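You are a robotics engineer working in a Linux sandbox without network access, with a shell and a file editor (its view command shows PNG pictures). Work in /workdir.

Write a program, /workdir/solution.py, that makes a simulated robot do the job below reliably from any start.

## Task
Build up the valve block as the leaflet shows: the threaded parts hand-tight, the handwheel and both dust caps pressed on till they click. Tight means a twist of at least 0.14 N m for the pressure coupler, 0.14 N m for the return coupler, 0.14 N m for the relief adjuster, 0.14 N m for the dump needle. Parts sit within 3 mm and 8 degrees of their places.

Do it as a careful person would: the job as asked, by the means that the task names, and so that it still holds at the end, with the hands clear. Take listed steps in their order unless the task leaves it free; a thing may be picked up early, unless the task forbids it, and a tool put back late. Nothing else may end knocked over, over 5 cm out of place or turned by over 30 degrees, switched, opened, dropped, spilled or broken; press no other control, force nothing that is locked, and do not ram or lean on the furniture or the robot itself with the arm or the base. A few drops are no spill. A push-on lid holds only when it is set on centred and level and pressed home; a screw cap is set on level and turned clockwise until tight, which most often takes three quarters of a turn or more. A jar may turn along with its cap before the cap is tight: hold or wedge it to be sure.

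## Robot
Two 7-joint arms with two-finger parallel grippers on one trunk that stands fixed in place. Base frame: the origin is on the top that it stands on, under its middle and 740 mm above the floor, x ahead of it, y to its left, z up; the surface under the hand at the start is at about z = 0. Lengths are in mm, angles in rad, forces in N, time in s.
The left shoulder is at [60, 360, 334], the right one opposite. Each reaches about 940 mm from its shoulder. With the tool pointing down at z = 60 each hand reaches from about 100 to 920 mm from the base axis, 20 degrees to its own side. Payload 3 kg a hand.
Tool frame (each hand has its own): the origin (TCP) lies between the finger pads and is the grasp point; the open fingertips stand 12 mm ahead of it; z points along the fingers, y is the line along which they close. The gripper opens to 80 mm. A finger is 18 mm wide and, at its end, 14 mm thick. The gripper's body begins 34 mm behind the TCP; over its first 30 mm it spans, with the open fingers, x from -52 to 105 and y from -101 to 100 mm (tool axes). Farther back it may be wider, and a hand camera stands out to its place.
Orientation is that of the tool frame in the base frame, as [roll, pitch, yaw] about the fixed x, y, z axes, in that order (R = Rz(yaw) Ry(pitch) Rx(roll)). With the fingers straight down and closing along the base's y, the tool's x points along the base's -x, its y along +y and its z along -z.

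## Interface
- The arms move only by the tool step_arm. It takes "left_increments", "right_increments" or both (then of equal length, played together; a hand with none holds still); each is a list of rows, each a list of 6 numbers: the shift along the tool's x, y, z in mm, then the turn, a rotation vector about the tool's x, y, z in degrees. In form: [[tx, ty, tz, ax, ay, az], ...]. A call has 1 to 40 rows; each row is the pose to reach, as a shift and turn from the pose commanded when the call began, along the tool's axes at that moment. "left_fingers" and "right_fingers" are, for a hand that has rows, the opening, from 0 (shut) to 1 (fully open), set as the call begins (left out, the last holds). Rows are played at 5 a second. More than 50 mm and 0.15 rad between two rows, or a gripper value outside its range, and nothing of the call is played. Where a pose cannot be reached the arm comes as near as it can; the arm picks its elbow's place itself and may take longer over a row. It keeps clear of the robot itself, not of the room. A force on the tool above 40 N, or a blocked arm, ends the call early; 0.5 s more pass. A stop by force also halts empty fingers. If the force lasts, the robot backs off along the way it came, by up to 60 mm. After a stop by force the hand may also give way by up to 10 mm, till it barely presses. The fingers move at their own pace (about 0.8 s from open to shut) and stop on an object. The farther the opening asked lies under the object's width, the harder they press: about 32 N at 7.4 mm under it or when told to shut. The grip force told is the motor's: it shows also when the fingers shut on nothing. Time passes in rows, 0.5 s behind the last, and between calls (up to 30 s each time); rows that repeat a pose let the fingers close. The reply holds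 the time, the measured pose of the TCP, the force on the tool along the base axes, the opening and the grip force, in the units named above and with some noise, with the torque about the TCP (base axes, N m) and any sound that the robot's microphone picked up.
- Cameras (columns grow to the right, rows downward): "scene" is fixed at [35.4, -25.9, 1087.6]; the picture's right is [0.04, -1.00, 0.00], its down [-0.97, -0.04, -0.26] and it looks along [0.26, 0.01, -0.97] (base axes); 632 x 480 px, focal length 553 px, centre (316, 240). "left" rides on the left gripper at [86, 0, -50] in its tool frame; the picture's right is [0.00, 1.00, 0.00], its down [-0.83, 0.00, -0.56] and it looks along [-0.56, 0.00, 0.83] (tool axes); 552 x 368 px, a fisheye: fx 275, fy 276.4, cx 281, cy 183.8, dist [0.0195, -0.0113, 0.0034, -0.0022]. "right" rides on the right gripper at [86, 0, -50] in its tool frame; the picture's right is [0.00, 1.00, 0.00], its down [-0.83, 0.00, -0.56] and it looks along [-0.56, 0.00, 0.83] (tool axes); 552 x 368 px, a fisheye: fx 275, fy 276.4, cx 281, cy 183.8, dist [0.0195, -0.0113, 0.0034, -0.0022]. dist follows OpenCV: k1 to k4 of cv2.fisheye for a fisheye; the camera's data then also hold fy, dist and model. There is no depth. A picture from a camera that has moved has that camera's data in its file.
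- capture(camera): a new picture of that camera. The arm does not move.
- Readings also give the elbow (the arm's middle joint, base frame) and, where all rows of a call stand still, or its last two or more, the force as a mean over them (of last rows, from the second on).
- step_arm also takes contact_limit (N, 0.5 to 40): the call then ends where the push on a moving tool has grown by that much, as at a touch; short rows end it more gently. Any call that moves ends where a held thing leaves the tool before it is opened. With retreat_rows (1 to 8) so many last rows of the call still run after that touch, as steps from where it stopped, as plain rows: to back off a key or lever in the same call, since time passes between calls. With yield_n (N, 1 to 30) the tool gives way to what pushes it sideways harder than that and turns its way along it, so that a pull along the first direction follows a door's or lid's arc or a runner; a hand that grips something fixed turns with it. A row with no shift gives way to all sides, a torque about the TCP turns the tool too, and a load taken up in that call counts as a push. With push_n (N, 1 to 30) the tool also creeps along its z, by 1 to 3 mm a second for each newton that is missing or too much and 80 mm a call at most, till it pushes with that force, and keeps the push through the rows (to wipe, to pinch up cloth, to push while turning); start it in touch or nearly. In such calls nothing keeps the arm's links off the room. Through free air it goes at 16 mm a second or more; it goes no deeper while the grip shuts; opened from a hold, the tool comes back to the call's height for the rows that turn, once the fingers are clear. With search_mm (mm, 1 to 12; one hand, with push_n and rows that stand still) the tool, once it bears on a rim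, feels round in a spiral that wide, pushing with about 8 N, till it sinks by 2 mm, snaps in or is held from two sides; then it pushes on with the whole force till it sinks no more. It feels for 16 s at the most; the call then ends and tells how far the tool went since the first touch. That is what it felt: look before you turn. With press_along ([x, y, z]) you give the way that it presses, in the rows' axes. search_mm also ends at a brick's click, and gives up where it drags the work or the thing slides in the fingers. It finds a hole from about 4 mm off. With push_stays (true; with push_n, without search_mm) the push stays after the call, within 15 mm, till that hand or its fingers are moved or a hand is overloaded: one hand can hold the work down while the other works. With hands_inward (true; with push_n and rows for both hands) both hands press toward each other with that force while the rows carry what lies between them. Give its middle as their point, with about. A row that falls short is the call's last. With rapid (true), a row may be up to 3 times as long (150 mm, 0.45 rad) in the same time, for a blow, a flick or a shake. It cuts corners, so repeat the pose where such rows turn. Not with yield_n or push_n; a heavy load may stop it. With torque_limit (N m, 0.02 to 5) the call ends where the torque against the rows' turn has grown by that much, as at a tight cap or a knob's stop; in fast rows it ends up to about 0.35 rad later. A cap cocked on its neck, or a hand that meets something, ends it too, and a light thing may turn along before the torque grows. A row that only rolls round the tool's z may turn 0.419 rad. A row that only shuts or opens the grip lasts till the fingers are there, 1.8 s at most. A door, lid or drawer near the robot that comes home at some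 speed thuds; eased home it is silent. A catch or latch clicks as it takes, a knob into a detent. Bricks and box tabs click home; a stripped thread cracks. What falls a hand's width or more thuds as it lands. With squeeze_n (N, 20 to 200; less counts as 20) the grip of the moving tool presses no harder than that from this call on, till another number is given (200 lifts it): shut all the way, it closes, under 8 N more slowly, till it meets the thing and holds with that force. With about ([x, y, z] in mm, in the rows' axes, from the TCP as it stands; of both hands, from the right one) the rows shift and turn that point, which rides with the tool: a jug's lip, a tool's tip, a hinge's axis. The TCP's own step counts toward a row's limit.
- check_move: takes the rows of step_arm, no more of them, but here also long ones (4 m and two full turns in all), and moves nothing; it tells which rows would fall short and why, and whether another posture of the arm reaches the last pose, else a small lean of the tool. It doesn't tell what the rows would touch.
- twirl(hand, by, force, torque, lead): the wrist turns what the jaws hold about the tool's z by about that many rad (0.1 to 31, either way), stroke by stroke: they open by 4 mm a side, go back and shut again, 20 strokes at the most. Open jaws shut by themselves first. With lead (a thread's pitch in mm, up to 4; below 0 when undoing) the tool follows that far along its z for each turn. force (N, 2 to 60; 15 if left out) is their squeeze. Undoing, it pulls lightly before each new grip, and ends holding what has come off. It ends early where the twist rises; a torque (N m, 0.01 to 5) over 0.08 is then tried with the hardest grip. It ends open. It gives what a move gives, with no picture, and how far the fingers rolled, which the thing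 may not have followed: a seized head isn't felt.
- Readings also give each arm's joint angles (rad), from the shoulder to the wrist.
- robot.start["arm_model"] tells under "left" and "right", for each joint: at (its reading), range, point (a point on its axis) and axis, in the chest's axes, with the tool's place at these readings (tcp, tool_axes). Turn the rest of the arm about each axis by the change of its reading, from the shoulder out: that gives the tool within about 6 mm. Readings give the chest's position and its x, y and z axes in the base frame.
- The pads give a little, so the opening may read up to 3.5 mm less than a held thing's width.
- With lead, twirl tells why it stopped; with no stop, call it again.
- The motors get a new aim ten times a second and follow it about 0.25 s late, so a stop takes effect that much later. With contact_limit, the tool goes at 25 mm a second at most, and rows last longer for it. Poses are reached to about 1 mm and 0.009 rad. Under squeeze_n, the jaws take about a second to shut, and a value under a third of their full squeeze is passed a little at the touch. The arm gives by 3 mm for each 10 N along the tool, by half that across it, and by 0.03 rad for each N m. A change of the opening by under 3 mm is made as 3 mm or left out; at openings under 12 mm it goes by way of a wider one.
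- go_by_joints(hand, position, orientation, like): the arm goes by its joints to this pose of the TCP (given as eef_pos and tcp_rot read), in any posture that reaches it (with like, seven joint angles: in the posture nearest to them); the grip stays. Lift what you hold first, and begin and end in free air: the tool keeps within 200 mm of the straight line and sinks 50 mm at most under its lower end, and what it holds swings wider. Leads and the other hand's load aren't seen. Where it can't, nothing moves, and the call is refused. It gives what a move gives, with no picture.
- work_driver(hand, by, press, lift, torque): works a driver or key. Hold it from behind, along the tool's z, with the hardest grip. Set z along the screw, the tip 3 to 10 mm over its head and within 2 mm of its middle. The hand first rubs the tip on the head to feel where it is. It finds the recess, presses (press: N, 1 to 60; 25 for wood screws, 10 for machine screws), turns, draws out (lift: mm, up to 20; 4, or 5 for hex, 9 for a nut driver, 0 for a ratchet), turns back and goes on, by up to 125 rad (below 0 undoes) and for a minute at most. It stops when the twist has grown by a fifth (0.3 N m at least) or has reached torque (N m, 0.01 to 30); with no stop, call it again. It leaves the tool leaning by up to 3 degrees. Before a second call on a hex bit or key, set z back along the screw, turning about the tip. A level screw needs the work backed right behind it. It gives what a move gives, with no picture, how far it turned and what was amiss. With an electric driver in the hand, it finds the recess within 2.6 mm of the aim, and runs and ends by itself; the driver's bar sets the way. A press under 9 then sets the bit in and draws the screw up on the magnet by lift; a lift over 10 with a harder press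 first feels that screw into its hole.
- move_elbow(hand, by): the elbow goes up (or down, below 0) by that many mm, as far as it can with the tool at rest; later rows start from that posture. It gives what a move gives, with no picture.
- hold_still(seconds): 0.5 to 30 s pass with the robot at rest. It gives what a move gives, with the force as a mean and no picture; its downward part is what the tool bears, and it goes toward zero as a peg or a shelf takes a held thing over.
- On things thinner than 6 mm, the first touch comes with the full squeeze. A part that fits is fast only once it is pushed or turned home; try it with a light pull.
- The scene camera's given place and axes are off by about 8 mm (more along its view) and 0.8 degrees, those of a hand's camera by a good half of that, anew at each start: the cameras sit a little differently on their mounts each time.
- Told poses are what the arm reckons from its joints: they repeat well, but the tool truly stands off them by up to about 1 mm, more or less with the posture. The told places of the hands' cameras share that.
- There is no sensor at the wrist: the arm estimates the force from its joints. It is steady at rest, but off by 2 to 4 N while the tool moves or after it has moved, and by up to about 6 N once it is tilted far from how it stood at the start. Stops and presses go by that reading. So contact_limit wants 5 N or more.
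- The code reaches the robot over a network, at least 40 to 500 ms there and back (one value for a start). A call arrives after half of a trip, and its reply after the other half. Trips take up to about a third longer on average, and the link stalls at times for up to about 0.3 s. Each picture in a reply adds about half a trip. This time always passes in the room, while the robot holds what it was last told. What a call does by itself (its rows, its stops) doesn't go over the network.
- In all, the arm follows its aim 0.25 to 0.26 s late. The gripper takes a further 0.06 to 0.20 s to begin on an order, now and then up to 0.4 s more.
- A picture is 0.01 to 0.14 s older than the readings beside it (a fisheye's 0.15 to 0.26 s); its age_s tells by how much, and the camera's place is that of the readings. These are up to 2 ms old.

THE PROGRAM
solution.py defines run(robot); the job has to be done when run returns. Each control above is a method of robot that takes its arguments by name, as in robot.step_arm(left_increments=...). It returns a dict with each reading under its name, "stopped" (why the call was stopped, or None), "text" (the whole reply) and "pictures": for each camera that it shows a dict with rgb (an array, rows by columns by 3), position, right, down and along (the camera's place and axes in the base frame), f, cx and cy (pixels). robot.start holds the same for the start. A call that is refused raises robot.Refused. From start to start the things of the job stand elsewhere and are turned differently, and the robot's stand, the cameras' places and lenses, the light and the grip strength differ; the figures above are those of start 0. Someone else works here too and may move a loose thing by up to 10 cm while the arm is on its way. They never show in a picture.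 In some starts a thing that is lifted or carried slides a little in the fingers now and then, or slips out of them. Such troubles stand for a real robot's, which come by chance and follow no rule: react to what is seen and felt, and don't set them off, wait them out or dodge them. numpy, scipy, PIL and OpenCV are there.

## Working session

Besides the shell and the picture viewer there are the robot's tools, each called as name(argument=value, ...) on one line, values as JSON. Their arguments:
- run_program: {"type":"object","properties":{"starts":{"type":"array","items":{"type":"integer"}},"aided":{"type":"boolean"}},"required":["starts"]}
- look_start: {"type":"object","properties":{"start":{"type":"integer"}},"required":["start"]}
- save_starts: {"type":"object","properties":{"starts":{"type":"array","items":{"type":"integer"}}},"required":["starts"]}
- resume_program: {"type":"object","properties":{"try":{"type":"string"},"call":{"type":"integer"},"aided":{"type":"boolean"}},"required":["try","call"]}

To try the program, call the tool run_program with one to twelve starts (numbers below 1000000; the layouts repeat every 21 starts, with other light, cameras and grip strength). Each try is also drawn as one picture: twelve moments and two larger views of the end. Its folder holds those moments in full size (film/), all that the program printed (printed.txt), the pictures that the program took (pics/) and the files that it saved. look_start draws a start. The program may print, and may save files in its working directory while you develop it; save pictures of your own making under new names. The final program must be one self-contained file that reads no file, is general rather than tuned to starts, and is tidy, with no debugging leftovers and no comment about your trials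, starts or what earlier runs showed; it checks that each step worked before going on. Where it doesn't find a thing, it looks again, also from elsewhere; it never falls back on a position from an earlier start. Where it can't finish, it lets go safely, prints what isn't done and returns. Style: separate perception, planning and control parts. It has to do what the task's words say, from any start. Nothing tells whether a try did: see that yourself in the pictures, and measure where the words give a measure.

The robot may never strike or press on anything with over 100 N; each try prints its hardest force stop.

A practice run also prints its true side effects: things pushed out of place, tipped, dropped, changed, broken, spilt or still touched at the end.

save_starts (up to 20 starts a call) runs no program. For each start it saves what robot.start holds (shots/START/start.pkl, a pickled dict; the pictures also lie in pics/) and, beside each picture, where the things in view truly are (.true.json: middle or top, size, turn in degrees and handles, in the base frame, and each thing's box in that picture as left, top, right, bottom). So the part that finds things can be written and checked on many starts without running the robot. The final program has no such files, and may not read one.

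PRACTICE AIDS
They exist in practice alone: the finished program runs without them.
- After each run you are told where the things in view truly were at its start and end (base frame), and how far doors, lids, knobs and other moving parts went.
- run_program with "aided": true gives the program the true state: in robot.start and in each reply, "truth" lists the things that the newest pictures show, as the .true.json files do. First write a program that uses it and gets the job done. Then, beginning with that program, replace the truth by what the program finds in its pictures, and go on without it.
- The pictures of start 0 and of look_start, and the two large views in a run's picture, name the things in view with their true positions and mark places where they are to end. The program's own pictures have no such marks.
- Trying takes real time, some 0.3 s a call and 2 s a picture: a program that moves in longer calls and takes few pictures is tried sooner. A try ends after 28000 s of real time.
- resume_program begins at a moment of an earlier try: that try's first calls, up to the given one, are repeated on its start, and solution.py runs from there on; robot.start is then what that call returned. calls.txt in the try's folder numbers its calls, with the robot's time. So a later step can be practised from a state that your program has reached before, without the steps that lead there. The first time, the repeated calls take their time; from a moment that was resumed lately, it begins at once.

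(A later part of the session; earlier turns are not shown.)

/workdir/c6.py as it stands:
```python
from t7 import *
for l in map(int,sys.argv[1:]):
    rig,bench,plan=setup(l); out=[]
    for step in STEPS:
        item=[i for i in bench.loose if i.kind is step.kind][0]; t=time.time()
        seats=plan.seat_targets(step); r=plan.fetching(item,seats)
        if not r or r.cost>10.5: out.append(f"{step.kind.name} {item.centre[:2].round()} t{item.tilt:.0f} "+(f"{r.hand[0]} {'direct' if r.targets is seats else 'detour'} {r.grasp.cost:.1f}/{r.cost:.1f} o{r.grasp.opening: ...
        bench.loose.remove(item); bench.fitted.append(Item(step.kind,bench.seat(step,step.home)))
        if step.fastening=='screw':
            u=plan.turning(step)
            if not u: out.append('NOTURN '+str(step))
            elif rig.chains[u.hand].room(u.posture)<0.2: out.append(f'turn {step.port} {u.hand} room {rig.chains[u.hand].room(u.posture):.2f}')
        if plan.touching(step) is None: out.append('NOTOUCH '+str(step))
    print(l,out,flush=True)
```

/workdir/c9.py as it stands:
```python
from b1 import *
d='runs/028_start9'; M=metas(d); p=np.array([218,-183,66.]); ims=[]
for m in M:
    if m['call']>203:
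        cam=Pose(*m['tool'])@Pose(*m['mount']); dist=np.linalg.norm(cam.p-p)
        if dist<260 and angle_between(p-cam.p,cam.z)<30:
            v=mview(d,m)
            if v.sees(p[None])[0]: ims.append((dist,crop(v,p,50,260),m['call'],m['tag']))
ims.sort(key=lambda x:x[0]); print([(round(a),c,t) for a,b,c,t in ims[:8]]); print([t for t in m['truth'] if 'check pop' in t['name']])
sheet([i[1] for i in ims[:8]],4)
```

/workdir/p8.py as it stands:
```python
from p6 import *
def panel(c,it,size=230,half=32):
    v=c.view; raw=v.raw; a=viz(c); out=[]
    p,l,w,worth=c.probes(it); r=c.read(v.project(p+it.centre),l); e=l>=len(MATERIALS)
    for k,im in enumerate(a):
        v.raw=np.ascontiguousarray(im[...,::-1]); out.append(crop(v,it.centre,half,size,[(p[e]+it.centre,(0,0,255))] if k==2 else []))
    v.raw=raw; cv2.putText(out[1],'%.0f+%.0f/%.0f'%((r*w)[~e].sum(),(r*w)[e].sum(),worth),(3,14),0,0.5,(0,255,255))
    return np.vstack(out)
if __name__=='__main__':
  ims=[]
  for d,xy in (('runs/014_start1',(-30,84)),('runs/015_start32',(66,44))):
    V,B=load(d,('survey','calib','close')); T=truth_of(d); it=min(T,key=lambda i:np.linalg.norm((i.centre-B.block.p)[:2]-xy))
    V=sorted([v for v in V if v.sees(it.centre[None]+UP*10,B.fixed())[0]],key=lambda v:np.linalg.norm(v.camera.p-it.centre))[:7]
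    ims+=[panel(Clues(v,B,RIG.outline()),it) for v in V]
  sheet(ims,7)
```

```bash
cd /workdir && cat src/40_kin.py src/50_rig.py
```

```text
# ======================================================================================
# Planning: the robot's body
# ======================================================================================

def rod(start, end, radius, count):
    """A row of spheres, each as x, y, z, radius."""
    return np.c_[np.linspace(start, end, count), np.full(count, radius)]


LINK_A = (0, 0, 0, 82.5, -82.5, 0, 88)       # modified Denavit-Hartenberg figures of an arm
LINK_D = (0, 0, 316, 0, 384, 0, 0)
LINK_TWIST = (0, -90, 90, 90, -90, 90, 90)
JOINT_SIGN = {"left": (-1, 1, -1, -1, -1, -1, -1), "right": (1, 1, 1, -1, 1, -1, 1)}
JOINT_ZERO = (0, 0, 0, 0, 0, np.pi, 0)
TOOL_LENGTH = 207.0
LINK_SPHERES = (
    np.r_[rod((0, -75, 0), (0, -30, 0), 58, 2), rod((0, -15, -65), (0, 0, -170), 58, 3)],
    np.r_[rod((0, 0, 30), (0, 0, 75), 58, 2), rod((0, -65, 15), (0, -170, 0), 58, 3)],
    np.r_[rod((0, 0, -110), (30, 10, -50), 58, 2), rod((82, 20, 0), (82, 60, 0), 55, 2)],
    np.r_[rod((0, 0, 20), (0, 0, 60), 55, 2), rod((-50, 50, 10), (-82, 95, 0), 58, 2)],
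    np.r_[rod((0, 0, -230), (0, 35, -185), 56, 2), rod((0, 75, -145), (0, 95, -55), 36, 4),
          rod((0, 45, 0), (0, 80, 0), 52, 2)],
    np.r_[[(0, 0, 0, 50)], rod((85, -10, 0), (85, 38, 0), 48, 2)],
    rod((0, 0, 45), (0, 0, 72), 47, 2),
)
HAND_SPHERES = np.r_[
    rod((0, -86, -50), (0, 86, -50), 17, 11), rod((0, -80, -68), (0, 80, -68), 24, 8),
    rod((0, -78, -88), (0, 78, -88), 25, 7), rod((-38, 0, -57), (-38, 0, -74), 19, 2),
    rod((0, -65, -130), (0, 65, -130), 28, 2), rod((35, 0, -92), (72, 0, -74), 9, 4),
    rod((93, -7, -62), (93, 7, -62), 20, 2)]
FINGER_SPHERES = np.r_[grid((-5, 0, 5), (4, 10), (8, 2), (4,)), grid((-3, 3), (7,), (-5,), (7,)),
                       grid((-7.8, 7.8), (12.8,), (10.6, 4), (2,)), [(0, 14, -14, 10), (0, 18, -27, 11)]]
GUARDED_SPHERES = np.array([                 # the hand as the robot reckons it, to keep it off the arms' feet
    (x, side * y, z, radius) for side in (-1, 1) for x, y, z, radius in
    ((99, 10, -56, 17), (0, 82, -42, 33), (-7, 85, -71, 31), (-24, 6, -55, 44), (-16, 80, -131, 25))], float)
FINGERTIP = 12.0
PAD_X, PAD_Z = (-8.5, 8.5), (-5.0, 11.0)     # where the pads bear, in the tool frame
CAMERA = Pose(np.array([86.0, 0.0, -50.0]), turn("y", -34) @ turn("z", 90))
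ARM_MARGIN, HAND_MARGIN, FINGER_MARGIN = 8.0, 3.0, 1.0
OWN_BODY_MARGIN = 22.0                       # the arms refuse to come much nearer to each other,
FOLD_LIMIT = 3.11                            # and to fold a twisted forearm farther against the upper arm
BOUNDS = [box(level(0, 0), low, high) for low, high in (       # the bench, and how far the arms may swing out
    ((-2000, -2000, -900), (2000, 2000, 0)), ((-2000, -2000, 0), (-450, 2000, 2000)),
    ((-2000, -2000, 0), (2000, -1000, 2000)), ((-2000, 1000, 0), (2000, 2000, 2000)))]


def gripper_spheres(*openings):
    """The hand and its fingers at these openings, in the tool frame."""
    finger = np.vstack([FINGER_SPHERES + (0, opening / 2, 0, 0) for opening in openings])
    return np.r_[HAND_SPHERES + (0, 0, 0, HAND_MARGIN), finger, finger * (1, -1, 1, 1)]


class Chain:
    """Kinematics of one arm, for many postures at once."""

    def __init__(self, hand, start):
        model = start["arm_model"][hand]
        self.sign = np.array(JOINT_SIGN[hand])
        self.low, self.high = np.array(model["range"]).T
        self.shoulder = np.array(model["point"][0]) + start["chest position"]
        self.twists = [turn("x", twist) for twist in LINK_TWIST]
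        self.tool_turn = np.eye(3)
        self.tool_turn = self.frames([model["at"]])[1][0, 7].T @ nearest_rotation(np.array(model["tool_axes"]).T)

    def frames(self, postures):
        """Origins and axes of the seven links and of the tool."""
        angles = np.asarray(postures, float) * self.sign + JOINT_ZERO
        count = len(angles)
        origins, axes = np.empty((count, 8, 3)), np.empty((count, 8, 3, 3))
        p, R = np.tile(self.shoulder, (count, 1)), np.tile(np.eye(3), (count, 1, 1))
        for j in range(7):
            R = (R.reshape(-1, 3) @ self.twists[j]).reshape(-1, 3, 3)
            p = p + LINK_A[j] * R[..., 0] + LINK_D[j] * R[..., 2]
            c, s = np.cos(angles[:, j, None]), np.sin(angles[:, j, None])
            R = np.stack([c * R[..., 0] + s * R[..., 1], c * R[..., 1] - s * R[..., 0], R[..., 2]], -1)
            origins[:, j], axes[:, j] = p, R
        origins[:, 7], axes[:, 7] = p + TOOL_LENGTH * R[..., 2], R @ self.tool_turn
        return origins, axes

    def tool(self, posture):
        origins, axes = self.frames([posture])
        return Pose(origins[0, 7], axes[0, 7])

    def spheres(self, postures, tool_spheres):
        """Centres (per posture), radii and link numbers of the spheres that cover arm and tool."""
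        origins, axes = self.frames(postures)
        groups = [s + (0, 0, 0, ARM_MARGIN) for s in LINK_SPHERES] + [tool_spheres]
        centres = [origins[:, j, None] + s[:, :3] @ axes[:, j].transpose(0, 2, 1) for j, s in enumerate(groups)]
        links = np.concatenate([np.full(len(s), j) for j, s in enumerate(groups)])
        return np.concatenate(centres, 1), np.concatenate(groups)[:, 3], links

    def room(self, postures):
        """How far the joint nearest to its end is from it."""
        return np.minimum(postures - self.low, self.high - postures).min(-1)

    def solve(self, p, R, seeds, steps=40, centring=0.3):
        """Postures near the seeds that bring the tool to these poses, and which of them do."""
        q = np.array(seeds, float)
        low, high = self.low + 0.03, self.high - 0.03
        for step in range(steps):
            origins, axes = self.frames(q)
            miss = np.c_[(p - origins[:, 7]) / 300,
                         Rotation.from_matrix(R @ axes[:, 7].transpose(0, 2, 1)).as_rotvec()]
            pivots = axes[:, :7, :, 2] * self.sign[:, None]
            jacobian = np.concatenate([np.cross(pivots, origins[:, 7:] - origins[:, :7]) / 300, pivots], 2)
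            urge = np.clip(low + 0.5 - q, 0, None) - np.clip(q - high + 0.5, 0, None)
            urge *= centring * (step < steps - 6)
            free = np.ones_like(q)
            for _ in range(2):
                jt = jacobian * free[..., None]
                j = jt.transpose(0, 2, 1)
                pull = np.linalg.solve(j @ jt + 1e-3 * np.eye(6), miss[..., None] - j @ urge[..., None])
                change = urge * free + (jt @ pull)[..., 0]
                free *= ~(((q <= low) & (change < 0)) | ((q >= high) & (change > 0)))
            change *= np.minimum(1, 0.5 / (np.abs(change).max(1, keepdims=True) + 1e-9))
            q = np.clip(q + change, low, high)
        return q, np.linalg.norm(miss, axis=1) < 0.003

    def raised(self, postures, heights):
        """Postures like these, with the tool about so much higher."""
        origins, axes = self.frames(postures)
        return self.solve(origins[:, 7] + np.outer(heights, UP), axes[:, 7], postures, 4)[0]

    def seeds(self, points):
        """Random postures that face these points roughly, elbow up."""
        towards = np.asarray(points) - self.shoulder
        count = len(towards)
        q = RANDOM.uniform((-0.7, -0.3, -0.7, 1.8, -2.6, -0.2, -3.3), (0.7, 0.8, 0.7, 2.9, 2.6, 1.3, 1.8), (count, 7))
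        q[:, 0] += self.sign[0] * np.arctan2(towards[:, 1], towards[:, 0])
        q[:, 4] *= RANDOM.choice([0.2, 1.0], count)
        return np.clip(q, self.low + 0.1, self.high - 0.1)


def foot_solids(shoulder):
    """The fixed foot of an arm."""
    foot = level(shoulder[0], shoulder[1])
    return [cylinder(foot, 73, 0, 45), cylinder(foot, 66, 0, 90), cylinder(foot, 59, 0, 145),
            box(foot, (-155, -97, 0), (25, 97, 16), 25), box(foot, (-145, -76, 0), (10, 76, 80), 25),
            box(foot, (-105, -62, 0), (0, 62, 120), 25)]


def guard_solids(shoulder):
    """The room round an arm's foot and column that the robot keeps its hands out of."""
    foot = level(shoulder[0] + 6, shoulder[1] + 6)
    return [box(foot, (-152, -82, 52), (82, 82, 100), 82), cylinder(foot, 82, 52, 380)]


def mast_solids():
    """The camera mast between the arms."""
    foot = level(0, 0)
    return [cylinder(foot, 53, 0, 50), cylinder(foot, 45, 0, 68), cylinder(foot, 32, 0, 95),
            box(foot, (-110, -29, 91), (76, 29, 113), 6), cylinder(Pose(np.array([4.0, 0, 110]), turn("y", -13)), 20, 0, 900)]


class Space:
    """Where one arm may be: clear of the solids, the guards, the other arm and itself."""

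    def __init__(self, chain, tool_spheres, solids, guards, other_arm):
        self.chain, self.tool_spheres, self.other_arm = chain, tool_spheres, other_arm
        self.solids, self.guards = BOUNDS + solids, guards

    def tightness(self, p, R):
        """What it costs that the tool comes near to things along each of these paths; infinite where it would touch.

        At need the hand may use up most of its margin.
        """
        centres = p[:, :, None] + self.tool_spheres[:, :3] @ R.swapaxes(2, 3)
        gaps, body = self._gaps(self.solids, centres, self.tool_spheres[:, 3]).min(1), len(HAND_SPHERES)
        used, fingers, guarded = -gaps[:, :body].min(1), gaps[:, body:].min(1), self._guard_gaps(p, R).min(1)
        cost = (0.12 * (np.clip(1 - gaps / 9, 0, 1) ** 2).sum(1) + (used > 0) * (2 + 2 * used)
                + 5 * np.clip(FINGER_MARGIN - fingers, 0, None) + np.clip(5 - guarded, 0, None))
        return np.where((used < HAND_MARGIN - 0.5) & (fingers > 0) & (guarded > 0), cost, np.inf)

    def _guard_gaps(self, p, R):
        centres = p[..., None, :] + GUARDED_SPHERES[:, :3] @ R.swapaxes(-1, -2)
        return self._gaps(self.guards, centres, GUARDED_SPHERES[:, 3]).min(-1)

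    def gaps(self, postures):
        """For each posture the smallest gaps of each sort: the tool's to the solids and the guards, then the arm's."""
        centres, radii, links = self.chain.spheres(postures, self.tool_spheres)
        tool, outer, wrist, inner = links == 7, links >= 2, links >= 4, links <= 1
        forearm = np.flatnonzero(links == 4)[:5]
        other, other_radii = self.other_arm
        fold = postures[:, 3] - 0.3 * np.sin(postures[:, 4])
        return np.column_stack([
            self._gaps(self.solids, centres[:, tool], radii[tool]).min(1),
            self._guard_gaps(*(frames[:, 7] for frames in self.chain.frames(postures))),
            self._gaps(self.solids + self.guards, centres[:, outer & ~tool], radii[outer & ~tool]).min(1),
            400 * (FOLD_LIMIT - fold),
            self._between(centres[:, wrist], radii[wrist], centres[:, inner], radii[inner] + 12),
            self._between(centres[:, tool], radii[tool], centres[:, forearm], radii[forearm] - 20),
            self._between(centres[:, outer], radii[outer], other[None], other_radii + OWN_BODY_MARGIN)])

    @staticmethod
    def _gaps(solids, centres, radii):
        """Gaps between these spheres and the solids; those over 40 mm count as 40."""
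        flat, radii = centres.reshape(-1, 3), np.broadcast_to(radii, centres.shape[:-1]).ravel()
        gaps, (x, y, z) = np.full(len(flat), 40.0), np.ascontiguousarray(flat.T)
        for solid in solids:
            extent, middle = np.abs(solid.pose.R) @ solid.half + 40, solid.pose.p
            near = np.flatnonzero(np.abs(z - middle[2]) - radii < extent[2])
            near = near[(np.abs(x[near] - middle[0]) - radii[near] < extent[0])
                        & (np.abs(y[near] - middle[1]) - radii[near] < extent[1])]
            if len(near):
                gaps[near] = np.minimum(gaps[near], distance_to([solid], flat[near]) - radii[near])
        return gaps.reshape(centres.shape[:-1])

    @staticmethod
    def _between(a, a_radii, b, b_radii):
        squares = (a * a).sum(-1)[:, :, None] + (b * b).sum(-1)[:, None] - 2 * a @ b.transpose(0, 2, 1)
        return (np.sqrt(np.maximum(squares, 0)) - a_radii[:, None] - b_radii).min((1, 2))

    def _waypoints(self, ends, count, spread):
        """Random postures between two others, with the tool higher; a third of them with the elbow up."""
        chain, along = self.chain, np.clip(RANDOM.uniform(-0.3, 1.3, (count, 1)), 0, 1)
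        shares = np.c_[1 - along, along]
        postures = shares @ ends + RANDOM.normal(0, spread, (count, 7)) * RANDOM.random((count, 1))
        postures = chain.raised(postures, RANDOM.uniform(0, 500 * spread, count))
        postures[::3, :4] = chain.seeds(shares[::3] @ chain.frames(ends)[0][:, 7])[:, :4]
        postures = np.r_[postures, chain.raised(np.tile(ends, (3, 1)), np.repeat((40, 90, 160), 2))]
        return np.clip(postures, chain.low + 0.06, chain.high - 0.06)

    def route(self, start, goal, margin, hints=()):
        """Postures from start to goal with straight, clear joint moves between them, or None."""
        ends = np.array([start, goal])
        end_gaps = np.minimum(self.gaps(ends) - 1, margin)

        def free(postures):
            """The margin may shrink near an end to what that end itself has."""
            away = np.abs(postures[:, None] - ends).max(-1, keepdims=True)
            return (self.gaps(postures) >= np.minimum((end_gaps + 40 * away).min(1), margin)).all(1)

        def clear(a, b):
            return free(np.linspace(a, b, int(np.abs(b - a).max() / 0.035) + 2)).all()

        if clear(start, goal):
            return [goal]
        for count, spread in ((60, 0.2), (150, 0.35), (400, 0.7)):
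            nodes = np.vstack([self._waypoints(ends, count, spread), *hints])
            nodes = np.r_[ends, nodes[free(nodes)]]
            cost = np.linalg.norm((nodes[:, None] - nodes) * (1, 1.3, 1, 1, 0.6, 0.6, 0.4), axis=2) + 0.2
            for end, share in product((0, 1), (0.5, 0.25, 0.75, 0.12, 0.38, 0.62)):
                linked = np.flatnonzero(cost[end])
                barred = linked[~free(ends[end] + share * (nodes[linked] - ends[end]))]
                cost[end, barred] = cost[barred, end] = 0
            checked = set()
            for _ in range(120):
                before = dijkstra(cost, indices=0, return_predecessors=True)[1]
                if before[1] < 0:
                    break
                path = [1]
                while path[0] != 0:
                    path.insert(0, before[path[0]])
                for a, b in zip(path, path[1:]):
                    if (a, b) not in checked and not clear(nodes[a], nodes[b]):
                        cost[a, b] = cost[b, a] = 0
                        break
                    checked.add((a, b))
                else:
                    return list(nodes[path[1:]])
        return None




# ======================================================================================
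# Control: the robot's moves and readings
# ======================================================================================

class Slipped(Trouble):
    """The part that was held has left the fingers."""


class Blocked(Trouble):
    """The arm cannot go where it was to go; it stands in free air."""


class Rig:
    """The robot's controls, in terms of poses in the base frame."""

    def __init__(self, robot):
        self.robot, self.reply, self.sounds = robot, robot.start, ""
        self.chains = {hand: Chain(hand, robot.start) for hand in HANDS}
        self.mounts = {hand: CAMERA for hand in HANDS}
        self.aims = {hand: self.pose(hand) for hand in HANDS}        # rows count from the pose last commanded
        self.passed = {hand: [] for hand in HANDS}
        self.refused = {hand: [] for hand in HANDS}                  # postures that the arms could not go to
        self.barred = []                                             # tool poses that they could not follow a path to
        self.mast = mast_solids()
        self.feet = [solid for chain in self.chains.values() for solid in foot_solids(chain.shoulder)]
        self.guards = [solid for chain in self.chains.values() for solid in guard_solids(chain.shoulder)]

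    def outline(self):
        """The parts of the robot that never move out of a camera's way."""
        return self.mast + self.feet + [cylinder(level(*chain.shoulder[:2]), 65, 140, 400) for chain in self.chains.values()]

    def pose(self, hand):
        return Pose(np.array(self.reply[f"{hand}_eef_pos"], float),
                    Rotation.from_euler("xyz", self.reply[f"{hand}_tcp_rot"]).as_matrix())

    def posture(self, hand):
        return np.array(self.reply[f"{hand}_joint angles"], float)

    def width(self, hand):
        return self.reply[f"{hand}_width"]

    def ask(self, control, **arguments):
        """Call one of the robot's controls, and note what it heard."""
        try:
            reply = getattr(self.robot, control)(**arguments)
        except self.robot.Refused as refusal:
            raise Blocked(f"the robot refused: {refusal}") from None
        self.sounds += str(reply.get("heard", ""))
        return reply

    def order(self, control, **arguments):
        """Give one order. Returns why it was stopped, or an empty text."""
        self.reply = self.ask(control, **arguments)
        stop = self.reply["stopped"] or ""
        if "left the tool" in stop:
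            self.aims = {hand: self.pose(hand) for hand in HANDS}
            raise Slipped("the part slipped out of the fingers")
        return stop

    def travel(self, hand, space, posture):
        """Go to a posture by the joints, round whatever is in the way."""
        trouble = Blocked("found no clear way for the arm")
        for margin, stride in ((15, 1.6), (25, 0.6), (6, 0.6)):
            route = space.route(self.posture(hand), posture, margin, self.passed[hand][-12:])
            try:
                for waypoint in route or ():
                    self._stride(hand, waypoint, stride)
                if route:
                    return
            except Blocked as refusal:
                trouble = refusal
        self.refused[hand].append(posture)
        raise trouble

    def _stride(self, hand, goal, stride):
        self.passed[hand].append(self.posture(hand))
        postures = np.linspace(self.posture(hand), goal, int(np.abs(goal - self.posture(hand)).max() / stride) + 2)
        for before, posture in zip(postures, postures[1:]):
            stop = self._step(hand, posture)
            if stop:
                self.refused[hand].append(goal)
                self._step(hand, before)
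                raise Trouble(stop)

    def _step(self, hand, posture):
        """Goes by the joints; a short way that is refused so, near the robot's body, may still be open to rows."""
        try:
            return self._by_joints(hand, posture)
        except Blocked:
            span = np.abs(posture - self.posture(hand)).max()
            if span > 0.65:
                raise
        path = [self.chains[hand].tool(q) for q in np.linspace(self.posture(hand), posture, int(span / 0.018) + 3)[1:]]
        return self._ended(hand, path[-1], self._rows(hand, self.check(hand, path), None))

    def _by_joints(self, hand, posture):
        tool = self.chains[hand].tool(posture)
        stop = self.order("go_by_joints", hand=hand, position=tool.p.tolist(), like=posture.tolist(),
                          orientation=Rotation.from_matrix(tool.R).as_euler("xyz").tolist())
        return self._ended(hand, self.pose(hand) if stop else tool, stop)

    def _ended(self, hand, aim, stop):
        """Notes the pose that a hand is now told to hold; after a stop by force, that is where it stands."""
        self.aims[hand] = self.pose(hand) if "now the measured one" in stop else aim
        return stop

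    def check(self, hand, path):
        """Asks whether the tool can follow these poses from where it stands. Returns the rows for them."""
        rows = np.array([figures_of(self.aims[hand].inverse() @ pose) for pose in path])
        if "fall short" in self.ask("check_move", **{f"{hand}_increments": rows.tolist()})["text"]:
            self.barred.append(path[-1])
            raise Blocked("the hand would fall short of its work")
        return rows

    def glide(self, hand, goal, pace=15.0, opening=None, **options):
        """Move the tool straight to a pose, by `pace` mm a row. Returns why it stopped short, if it did."""
        start = self.aims[hand]
        whole = figures_of(start.inverse() @ goal)
        count = 1 + int(max(np.linalg.norm(whole[:3]) / pace, np.linalg.norm(whole[3:]) / 8))
        stop = self._rows(hand, np.outer(np.linspace(0, 1, min(count, 40) + 1)[1:], whole), opening, **options)
        share = figures_of(start.inverse() @ self.pose(hand)) @ whole / max(whole @ whole, 1e-6) if stop else 1
        return self._ended(hand, start @ nudged(np.clip(share, 0, 1) * whole), stop)

    def lower(self, hand, goal, above, pace, limit):
        """Brings the tool from so far above down to a pose, making up on the way for how it lags behind its aim.

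        It stops where it meets a force over the limit. Returns how far above the goal it ends.
        """
        lag = np.zeros(3)
        for point in (goal.shifted(above + 7 * unit(above)), goal.shifted(above)):
            self.glide(hand, point.shifted(lag), 8)
            lag += np.clip(point.p - self.pose(hand).p, -1, 1)
        self.glide(hand, goal.shifted(lag), pace, contact_limit=limit)
        return (self.pose(hand).p - goal.p) @ unit(above)

    def fingers(self, hand, opening):
        """Open or shut the fingers, with the tool at rest. Returns the opening that they come to."""
        self._ended(hand, self.aims[hand], self._rows(hand, np.zeros((1, 6)), opening))
        return self.width(hand)

    def roll_to(self, hand, R):
        """Turn the tool about its own axis till it stands like this. Returns why it stopped short, if it did."""
        angle = figures_of(Pose(np.zeros(3), self.aims[hand].R.T @ R))[5]
        stop = self._rows(hand, np.outer(np.linspace(0, angle, int(abs(angle) / 23) + 2)[1:], np.eye(6)[5]), None)
        return self._ended(hand, self.aims[hand] @ level(0, 0, 0, angle), stop)

    def twirl(self, hand, angle):
        """Turn what stands between the fingers along its thread, and let go. Returns why it stopped, if it did."""
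        start = self.aims[hand]
        stop = self.order("twirl", hand=hand, by=np.radians(angle), force=25, torque=TIGHT, lead=THREAD_PITCH)
        roll = figures_of(start.inverse() @ self.pose(hand))[5]
        return self._ended(hand, start @ level(0, 0, THREAD_PITCH * roll / 360, roll), stop)

    def _rows(self, hand, rows, opening, **options):
        if opening is not None:
            options[f"{hand}_fingers"] = float(np.clip(opening / 80, 0, 1))
        return self.order("step_arm", **{f"{hand}_increments": rows.tolist()}, **options)

    def view(self, hand):
        self.order("hold_still", seconds=0.5)
        picture = self.ask("capture", camera=hand)["pictures"][hand]
        return View(hand, picture, self.pose(hand), self.mounts[hand], self.width(hand))


class Arms:
    """Brings a hand to its work and back; the other arm is parked meanwhile."""

    def __init__(self, rig, plan):
        self.rig, self.plan = rig, plan

    def rise(self, height):
        for hand in HANDS:
            tool = self.rig.pose(hand)
            if tool.p[2] < height:
                self.rig.glide(hand, tool.shifted((height - tool.p[2]) * UP), 25)

    def park(self, hand):
        if np.abs(self.rig.posture(hand) - PARKED).max() > 0.3:
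            self.rig.travel(hand, self.plan.airspace(hand, 80, None, self.rig.posture(other(hand))), PARKED)

    def go(self, reach, held=None):
        self.park(other(reach.hand))
        self.rig.travel(reach.hand, self.plan.airspace(reach.hand, self.rig.width(reach.hand), held), reach.posture)

    @contextmanager
    def at(self, planning, held=None):
        """The hand hovers over its work, and comes back there however the work ends.

        planning() searches for a reach at random; it is asked anew where it finds none, or one that the arm refuses.
        """
        for _ in range(8):
            reach = planning() or planning()
            if not reach:
                raise Blocked("found no room for the hand at its work")
            with suppress(Blocked):
                self.go(reach, held)
                self.rig.check(reach.hand, reach.path[::-1])
                break
        else:
            raise Blocked("found no way for the hand to its work")
        try:
            yield reach
        finally:
            self.withdraw(reach)

    def withdraw(self, reach):
        """Brings the hand back out to free air; where it is held fast, it lets go first."""
        if self.rig.glide(reach.hand, reach.hover, 10):
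            self.rig.fingers(reach.hand, self.rig.width(reach.hand) + RELEASE_GAP)
            self.rig.glide(reach.hand, reach.hover, 10)
```

```bash
cd /workdir && cat b1.py b2.py t7.py dev/w1.py dev/drop.py ed.py lib.py
```

```text
# benchmark cases: (dir, metas, truth of the part)
from m1 import *
from itertools import groupby
def cases(dirs):
    out=[]
    for d in dirs:
        M=metas(d)
        for i,m in enumerate(M): m['d']=d
        for tag,g in groupby(M,key=lambda m:m['tag']):
            g=list(g)
            if tag.startswith('/drop'):
                name=tag[6:]; g=g[:2]
            elif tag.endswith('/inspect'): name=None; g=g[-2:]
            else: continue
            if len(g)<2: continue
            # the part nearest to where the views look
            cams=[Pose(*m['tool'])@Pose(*m['mount']) for m in g]; T=[t for m in g for t in m['truth'] if (name is None and m['step'] is not None and t['name']==STEPS[m['step']].kind.name) or t['name']==name]
            T=[t for t in T if not any(np.linalg.norm(mitem(x).centre-t['centre'])<6 for x in g[-1]['fitted'])]
            if not T: continue
            miss=lambda t:sum(np.linalg.norm(np.cross(c.z,t['centre']-c.p)) for c in cams)
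            t=min(T,key=miss)
            if miss(t)<130: out.append((d,g,t))
    return out
def prepare(case):
    d,g,t=case; B=mbench(g[-1]); c=np.array(t['centre']); V=[mview(d,m) for m in g]
    B.loose=[i for i in B.loose if np.linalg.norm((i.centre-c)[:2])>18 and i.match is not None]
    allT=[x for m in g for x in m['truth']]
    B.loose=[i for i in B.loose if not(i.kind.name==t['name'] and not any(np.linalg.norm(i.centre-x['centre'])<12 for x in allT if x['name']==t['name']))]
    return V,B,c,BYNAME[t['name']]
if __name__=='__main__':
    C=cases(sorted(glob.glob('runs/024*'))+sorted(glob.glob('runs/020*'))+sorted(glob.glob('runs/022*')))
    pickle.dump(C,open('cases.pkl','wb')); print(len(C))
    S=[c for c in C if c[2]['tilt']>5 and c[2]['name'] in('pressure dust cap','return dust cap','dump handwheel') or c[2]['tilt']>110 and c[2]['name']!='check spring']
    ims=[]
    for c in S[:11]:
        V,B,p,k=prepare(c); print(c[0],c[2]); ims.append(np.vstack([crop(v,p,36,180) for v in V]))
    sheet(ims,8)
from b1 import *
from multiprocessing import Pool
C=pickle.load(open('cases.pkl','rb'))
def one(i):
    c=C[i]; V,B,p,k=prepare(c); t=c[2]; t0=time.process_time()
    clues=[Clues(v,B,RIG.outline()) for v in V]; review(clues,B); n=list(B.loose)
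    if k not in B.missing(): B.loose.remove(min([x for x in B.loose if x.kind is k],key=lambda x:np.linalg.norm(x.centre-p)))
    discover(clues,B,p-30,p+30)
    there=[x for x in B.loose if x not in n and np.linalg.norm(x.centre-p)<25]; it=min(there,key=lambda x:(x.kind is not k,np.linalg.norm(x.centre-p)),default=None)
    tt=t['tilt'] if not k.reversible else min(t['tilt'],180-t['tilt'])
    if it is None: return i,'NONE',0,99,0,time.process_time()-t0
    tilt=it.tilt if not k.reversible else min(it.tilt,180-it.tilt)
    err=np.linalg.norm(it.centre-p)
    return i,('KIND '+it.kind.name if it.kind is not k else 'TILT' if abs(tilt-tt)>9 else 'FAR' if err>2.6 else 'ok'),it.match,err,it.tilt,time.process_time()-t0
if __name__=='__main__':
    idx=[i for i in range(len(C)) if eval(sys.argv[1],dict(i=i,t=C[i][2],d=C[i][0]))] if len(sys.argv)>1 else range(len(C))
    R=Pool(2).map(one,idx,4)
    for i,s,m,e,tilt,dt in R:
        if s!='ok' or m<0.3: t=C[i][2]; print(i,C[i][0][5:],t['name'],t['centre'],t['tilt'],'->',s,'m%.2f e%.1f tilt%.0f'%(m,e,tilt))
    print(len(R),'bad',sum(r[1]!='ok' for r in R),'cpu %.2f'%np.mean([r[-1] for r in R]))
    for k in KINDS:
        S=[r for r in R if C[r[0]][2]['name']==k.name and r[1]=='ok']
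        if S: print(k.name,len(S),np.percentile([r[2] for r in S],[0,25,50,100]),'err %.2f'%np.mean([r[3] for r in S]))
from lib import *
exec(open('src/50_rig.py').read()); exec(open('dev/d1.py').read())
class Fake:
    start=START
def setup(l):
    rig=Rig(Fake); rig.reply=dict(START)
    for h in HANDS: rig.reply[h+'_joint angles']=PARKED
    bench=true_bench(L[l]); return rig,bench,Planner(rig,bench)
def chain(plan,step,item,always=False):
    bench=plan.bench; out=[]; t=time.time(); loud=always
    for k in range(4):
        r=plan.transfer(item,plan.seat_targets(step)); final=r is not None
        r=r or plan.restaging(item)
        if r is None: out.append('NONE'); loud=True; break
        pick,g=r,r.grasp; held=g.held(pick.goal); pl=r.onward
        if pl is None: out.append('flaky'); loud=True; continue
        out.append(f"[{pick.hand} {angle_between(pick.goal.z,-UP):.0f}>{angle_between(pl.goal.z,-UP):.0f} c{g.cost:.1f} {pick.cost:.1f} {pl.cost:.1f} tcp{held.pose.inverse().p.round()} len{bearing(item.kind,held.pose)[1]} to{(pl.goal@held.pose).p.round()}]")
        loud|=g.cost>1.9 or pick.cost>4 or pl.cost>4 or not final or item.tilt>5
        if final: break
        bench.loose.remove(item); item=Item(item.kind,pl.goal@held.pose); item.pose.p[2]-=1; bench.loose.append(item)
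    bench.loose.remove(item); t=time.time()-t
    return (' '.join(out)+f' {t:.1f}s') if loud or t>4 else None
if __name__=='__main__':
  for l in map(int,sys.argv[1:]):
    rig,bench,plan=setup(l)
    for step in STEPS:
        item=[i for i in bench.loose if i.kind is step.kind][0]
        if item.tilt:
            f=Item(item.kind,Pose(item.centre,np.eye(3))@level(0,0,0,180)@Pose(-item.centre,np.eye(3))@item.pose); bench.loose.remove(item); bench.loose.append(f)
            print(l,step,item.centre,'flipped',chain(plan,step,f)); bench.loose.append(item)
        s=chain(plan,step,item)
        if s: print(l,step,item.centre,round(item.tilt),s,flush=True)
        new=Item(step.kind,bench.seat(step,step.home)); bench.fitted.append(new)
        if step.fastening=='screw':
            try: plan.turning(step) or print(l,"no room to turn",step)
            except Trouble as e: print(l,e)
        if plan.touching(step) is None: print(l,'no touch',step)


# ---- dev logging wrapper ----
import pickle,time,traceback,resource,builtins
np.set_printoptions(precision=1,suppress=True,linewidth=200)
BYNAME={k.name:k for k in KINDS}
LOGF=open('log.txt','w'); META=[]; G={'calls':0,'tag':'','truth':[]}
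def log(*a): builtins.print('%7.1f #%d'%(G['rig'].reply['clock'],G['calls']),*a,file=LOGF,flush=True)
def print(*a): builtins.print('%.0f #%d'%(G['rig'].reply['clock'],G['calls']),*a); log('PRINT',*a)
def near_truth(item):
    T=[t for t in G['truth'] or [] if t['name']==item.kind.name]
    return min(T,key=lambda t:np.linalg.norm(item.centre-t['centre'])) if T else None
def desc(i,R=np.eye(3)):
    if i is None: return 'None'
    t=near_truth(i); s=f"{i.kind.name} c{i.centre} tilt{i.tilt:.1f} m{i.match:.2f} s{i.support:.0f}"
    return s+(f" ERR{(i.centre-t['centre'])@R} ttilt{t.get('tilt')}" if t else '')
def wrap(cls,name,after=None,before=None):
    f=getattr(cls,name)
    def g(self,*a,**k):
        old=G['tag']; G['tag']=old+'/'+name; b=before(self,*a,**k) if before else None
        try: r=f(self,*a,**k)
        finally: G['tag']=old
        if after: after(self,r,b,*a,**k)
        return r
    setattr(cls,name,g)
_order=Rig.order
def order(self,control,**k):
    G['rig']=self; G['calls']+=1; h=k.get('hand') or ('left' if 'left_increments' in k else 'right')
    try: s=_order(self,control,**k)
    except Trouble as e:
        G['calls']-=isinstance(e,Blocked); log('  !!',control,h,e,self.pose(h).p,self.posture(h).round(2).tolist(),np.round(k.get('like',0),2).tolist()); raise
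    r=self.reply
    if control!='hold_still' and (control!='go_by_joints' or s or r.get('heard')):
        T=self.pose(h); log('   ',control,h,T.p,'yaw%.0f'%np.degrees(np.arctan2(T.R[1,0],T.R[0,0])),'w',self.width(h),'F',r[h+'_contact_force'],'M',r[h+'_moment'],{x:r[x] for x in r if x in('heard','fingers rolled','strokes')} or '',s.replace('the force on the tool changed by as much as was asked; the commanded pose now lies on the row\'s line, as far along as the tool got','contact')[:120],'OUT OF REACH' if 'out of reach' in r['text'] else '')
    return s
Rig.order=order
def view(self,hand):
    self.order("hold_still",seconds=0.5); r=self.robot.capture(camera=hand); G['calls']+=1; G['truth']=r.get('truth')
    v=View(hand,r['pictures'][hand],self.pose(hand),self.mounts[hand],self.width(hand)); B=G['job'].bench; ld=G['job'].fitter.load
    P=lambda p:p and (p.p,p.R); I=lambda i:(i.kind.name,P(i.pose))
    META.append(dict(call=G['calls'],hand=hand,tag=G['tag'],tool=P(v.tool),mount=P(self.mounts[hand]),width=self.width(hand),truth=G['truth'],block=P(B.block),leaflet=P(B.leaflet),loose=[I(i) for i in B.loose],fitted=[I(i) for i in B.fitted],load=ld and I(ld.part),step=G.get('step')))
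    return v
Rig.view=view
wrap(Lookout,'find_fixtures',lambda s,r,b:log('block',s.bench.block.p,'leaflet',s.bench.leaflet.p))
wrap(Lookout,'survey',lambda s,r,b,*a:log('survey missing',[k.name for k in s.bench.missing()],[(i.kind.name,i.centre.round().tolist(),round(i.tilt),round(float(i.match),2)) for i in s.bench.loose]))
wrap(Lookout,'search',lambda s,r,b,k:log('searched',k.name,[desc(i) for i in s.bench.loose if i.kind is k]))
wrap(Lookout,'inspect',lambda s,r,b,i:log('inspect',desc(r[0])))
wrap(Lookout,'examine',lambda s,r,b,i:log('examined',desc(i)))
wrap(Lookout,'confirm',lambda s,r,b,h,i,c:log('confirm',desc(r,s.rig.pose(h).R)))
def _check(s,hand,path):
    try: return _chk(s,hand,path)
    except Blocked: log('CHECK SHORT',hand,path[-1].p,path[-1].z,G['text'][-260:]); raise
_chk=Rig.check; Rig.check=_check
_ask=Rig.ask
def ask(s,c,**k):
    if s.reply['clock']>LIMIT: raise TimeoutError('dev limit')
    r=_ask(s,c,**k); G['text']=r['text']; G['calls']+=c=='check_move'; return r
Rig.ask=ask; LIMIT=4500
def _tr(s,t,b,item,*a): log('plan',t and (t.hand,'pitch %.0f>%.0f'%(angle_between(t.goal.z,-UP),angle_between(t.onward.goal.z,-UP)),'w%.1f o%.1f cost %.1f %.1f tot %.1f'%(t.grasp.width,t.grasp.opening,t.grasp.cost,t.onward.cost,t.cost),'to',t.onward.goal.p.round().tolist()),'cpu %.0f'%time.process_time())
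wrap(Planner,'transfer',_tr); wrap(Fitter,'pick')
for n in ('insert','set_down','screw'): wrap(Fitter,n,None,lambda s,*a,n=n:log(n))
def _gauged(s,r,b,st):
    t=None
    if G['truth'] is not None:
        h=min(HANDS,key=lambda h:np.linalg.norm(s.rig.pose(h).p-s.bench.block.p)); s.rig.view(h); t=near_truth(Item(st.kind,s.bench.seat(st,st.home)))
    log('GAUGE',st,r and round(r,1),'home',st.home,'true',t and (t['foot_top_z'],t['tilt'],np.round(t['centre']-s.bench.seat(st,0).p,1)[:2].tolist()))
wrap(Fitter,'gauge',_gauged,lambda s,st:log('gauge'))
_drift=block_drift
def block_drift(v,B):
    d=_drift(v,B); ld=G['job'].fitter.load; it=Item(ld.part.kind,v.tool@ld.part.pose)
    log('HELD',ld.hand,desc(it,v.tool.R),'pitch %.0f'%angle_between(v.tool.z,-UP),'drift',d@v.tool.R,'yaw %.0f'%np.degrees(np.arctan2(v.tool.R[1,0],v.tool.R[0,0]))); return d
wrap(Rig,'lower',lambda s,r,b,h,goal,*a:log('LOWERED short %.1f'%r,'miss',(s.pose(h).p-goal.p)@goal.R))
_travel=Rig.travel
def travel(s,h,sp,q):
    try: _travel(s,h,sp,q)
    except Blocked as e: log('BLOCKED',h,e,s.posture(h).round(2).tolist(),q.round(2).tolist()); raise
Rig.travel=travel
def _step(s,st): G['step']=STEPS.index(st); log('=====',st)
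wrap(Job,'bring',None,_step); wrap(Job,'fasten',None,_step)
_init=Job.__init__
def init(self,robot): _init(self,robot); G['job']=self; G['rig']=self.rig
Job.__init__=init
_run=run
def run(robot):
    try: _run(robot)
    finally:
        pickle.dump(META,open('meta.pkl','wb')); print('cpu %.0f mem %d'%(time.process_time(),resource.getrusage(0).ru_maxrss/1000))

LIMIT=12000; DR=np.random.default_rng(int(time.time())); DROPPED={}
_bj=Rig._by_joints
def by_joints(s,h,q):
    ld=G['job'].fitter.load
    if ld and G['step'] not in DROPPED:
        DROPPED[G['step']]=DR.random()<0.6
    if ld and DROPPED[G['step']] and (DR.random()<0.5 or np.abs(q-G['goal']).max()<1e-6):
        DROPPED[G['step']]=False; f=np.clip(DR.uniform(-0.2,1.15),0,1)
        if f>0.02: _bj(s,h,s.posture(h)+f*(q-s.posture(h)))
        s.fingers(h,80); log('FORCED DROP',ld.part.kind.name,s.pose(h).p); raise Slipped('forced drop')
    return _bj(s,h,q)
Rig._by_joints=by_joints
_tv=Rig.travel
def tv(s,h,sp,q): G['goal']=q; _tv(s,h,sp,q)
Rig.travel=tv
def sub(f,a,b):
    f='/workdir/src/'+f if not f.startswith(('dev','/')) else f
    s=open(f).read(); assert s.count(a)==1,(f,a,s.count(a)); open(f,'w').write(s.replace(a,b))
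def between(f,a,z,b):
    f='/workdir/src/'+f if not f.startswith(('dev','/')) else f
    s=open(f).read(); assert s.count(a)==1,(f,a,s.count(a)); i=s.index(a); j=s.index(z,i+len(a)) if z else len(s); open(f,'w').write(s[:i]+b+s[j:])
import pickle,time,sys,glob,json,os
for f in sorted(glob.glob('/workdir/src/[0-4]*.py')): exec(compile(open(f).read(),f,'exec'))
np.set_printoptions(precision=2,suppress=True,linewidth=200)
L=pickle.load(open('/workdir/layouts.pkl','rb'))
START=pickle.load(open('/workdir/shots/0/start.pkl','rb'))
def block_of(layout):
    b=[x for x in L[layout%21] if 'board' in x['name']][0]; return np.array(b['centre'][:2])+[0,235 if 'coup' in b['name'] else -235]
def toolpose(now,h): return Pose(np.array(now[h+'_eef_pos'],float),Rotation.from_euler('xyz',now[h+'_tcp_rot']).as_matrix())
def oldview(s):
    v=View(s['hand'],s,toolpose(s['now'],s['hand']),CAMERA,s['now'][s['hand']+'_width']); v.tag=s['tag']; v.truth=s['truth']; v.width=s['now'][s['hand']+'_width']; v.raw=s['rgb']
    return v
def draw(v,items,k=2,box=None):
    im=cv2.resize(v.raw[...,::-1],None,fx=k,fy=k,interpolation=cv2.INTER_CUBIC)
    for pts,col in items:
        for u in (v.project(pts)+0.5)*k-0.5:
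            if np.abs(u).max()<9000: cv2.circle(im,(int(round(u[0])),int(round(u[1]))),0 if k<3 else 1,col,-1)
    return im
def sheet(ims,cols,name='v/a.png'):
    H=max(i.shape[0] for i in ims); W=max(i.shape[1] for i in ims)
    ims=[cv2.copyMakeBorder(i,0,H-i.shape[0],0,W-i.shape[1],0) for i in ims]
    while len(ims)%cols: ims.append(ims[0]*0)
    cv2.imwrite(name,np.vstack([np.hstack(ims[i:i+cols]) for i in range(0,len(ims),cols)]))
def edges(s,step=1.5):
    pts=[]
    if s.rounding==s.half[0]:
        a=np.radians(np.arange(0,360,10))
        for z in (-1,1): pts.append(s.pose.apply(np.c_[np.cos(a)*s.half[0],np.sin(a)*s.half[0],0*a+z*s.half[2]]))
    else:
        for ax in range(3):
            for u,v in grid((-1,1),(-1,1)):
                q=np.zeros((int(2*s.half[ax]/step)+2,3)); q[:,ax]=np.linspace(-1,1,len(q)); q[:,(ax+1)%3]=u; q[:,(ax+2)%3]=v; pts.append(s.pose.apply(q*s.half))
    return np.vstack(pts)
def load(d,tags=None):
    seats,places,lf=pickle.load(open('/workdir/cal.pkl','rb'))[d]; S=pickle.load(open(d+'/shots.pkl','rb')); V=[]
    for s in S:
        if tags is None or s['tag'].split()[0] in tags:
            v=oldview(s); v.camera=v.tool@Pose(*seats[v.hand]); V.append(v)
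    return V,Bench(Pose(*places),Pose(*lf))
def crop(v,P,half,size,items=(),up=UP):
    """perspective crop about P, half mm wide, with `up` upward"""
    z=unit(P-v.camera.p); x=unit(np.cross(z,up)); y=np.cross(z,x); g=np.linspace(-half,half,size)
    pts=P+g[None,:,None]*x+g[:,None,None]*y; px=v.project(pts).astype(np.float32)
    im=cv2.remap(np.ascontiguousarray(v.raw[...,::-1]),px,None,cv2.INTER_CUBIC); D=np.linalg.norm(P-v.camera.p)
    for q,col in items:
        d=q-v.camera.p; u=np.c_[d@x,d@y]/(d@z)[:,None]*D
        for a in (u+half)/(2*half)*(size-1):
            if np.abs(a).max()<5000: cv2.circle(im,(int(round(a[0])),int(round(a[1]))),0,col,-1)
    return im
```

```bash
cd /workdir && sleep 200; cat o1.txt o2.txt; cat m1.py; pgrep -f c6.py
```

```text
0 []
1 []
2 []
3 []
4 []
11 []
12 []
from p8 import *
def metas(d):
    M=pickle.load(open(d+'/meta.pkl','rb')); F=sorted([f for f in glob.glob(d+'/pics/*.json') if not os.path.basename(f).startswith('000')],key=lambda f:int(os.path.basename(f).split('_')[0]))
    F=[f for f in F if 'scene' not in f and 'true' not in f]
    if len(F)!=len(M): print('pics',len(F),len(M))
    for m,f in zip(M,F): m['file']=f[:-5]
    return M[:len(F)]
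def mview(d,m):
    f=m['file']; pic=json.load(open(f+'.json')); pic['rgb']=cv2.imread(f+'.png')[...,::-1].copy()
    v=View(m['hand'],pic,Pose(*m['tool']),Pose(*m['mount']),m['width']); v.raw=pic['rgb']; v.truth=m['truth']; return v
def mitem(x): return Item(BYNAME[x[0]],Pose(*x[1]))
def mbench(m): return Bench(Pose(*m['block']),Pose(*m['leaflet']),[mitem(x) for x in m['loose']],[mitem(x) for x in m['fitted']])
def viz(c):
    H,W=c.view.open.shape; l=c.layers.reshape(-1,H,W).astype(float)
    g=lambda i: np.clip(l[i]-128,0,127)*2
    a=np.dstack([np.maximum(g(0),g(7)),np.maximum.reduce([g(0),g(4),g(8),g(3)/2]),np.maximum.reduce([g(0),g(6),g(4),g(8)])]).astype(np.uint8)
    e=np.uint8(np.clip(2*np.hypot(l[9]-128,l[10]-128),0,255))
    return [c.view.raw[...,::-1],a,cv2.cvtColor(e,8)]
import p8; p8.viz=viz
if __name__=='__main__':
  ims=[]
  for d in ('runs/017_start0','runs/017_start3'):
    last=None
    for m in metas(d):
        if m['load'] and m['step']!=last:
            last=m['step']; v=mview(d,m); B=mbench(m); c=Clues(v,B,RIG.outline()); it=mitem(m['load']); it.pose=v.tool@it.pose
            for o in B.loose+B.fitted: c.claim(o)
            ims.append(panel(c,it,400,30))
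  sheet(ims[:4],4)
9622
9624
```

```bash
cd /workdir && cat p8.py; OMP_NUM_THREADS=1 python c9.py
```

```text
from p6 import *
def panel(c,it,size=230,half=32):
    v=c.view; raw=v.raw; a=viz(c); out=[]
    p,l,w,worth=c.probes(it); r=c.read(v.project(p+it.centre),l); e=l>=len(MATERIALS)
    for k,im in enumerate(a):
        v.raw=np.ascontiguousarray(im[...,::-1]); out.append(crop(v,it.centre,half,size,[(p[e]+it.centre,(0,0,255))] if k==2 else []))
    v.raw=raw; cv2.putText(out[1],'%.0f+%.0f/%.0f'%((r*w)[~e].sum(),(r*w)[e].sum(),worth),(3,14),0,0.5,(0,255,255))
    return np.vstack(out)
if __name__=='__main__':
  ims=[]
  for d,xy in (('runs/014_start1',(-30,84)),('runs/015_start32',(66,44))):
    V,B=load(d,('survey','calib','close')); T=truth_of(d); it=min(T,key=lambda i:np.linalg.norm((i.centre-B.block.p)[:2]-xy))
    V=sorted([v for v in V if v.sees(it.centre[None]+UP*10,B.fixed())[0]],key=lambda v:np.linalg.norm(v.camera.p-it.centre))[:7]
    ims+=[panel(Clues(v,B,RIG.outline()),it) for v in V]
  sheet(ims,7)
[(168, 428, '/bring/inspect'), (168, 398, '/bring/inspect'), (174, 425, '/bring/inspect'), (174, 406, '/bring/inspect'), (186, 208, '/bring/search'), (192, 500, '/bring/search'), (204, 435, '/bring/search'), (204, 384, '/bring/search')]
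[{'name': 'check poppet', 'centre': [268.0, -194.0, 51.0], 'size': [14.0, 14.0, 42.0], 'yaw': 20.0, 'tilt': 0, 'foot_top_z': [30.0, 72.0]}, {'name': 'check poppet', 'centre': [218.0, -183.0, 66.0], 'size': [14.0, 14.0, 42.0], 'yaw': 101.0, 'tilt': 97, 'foot_top_z': [55.0, 77.0]}]
```

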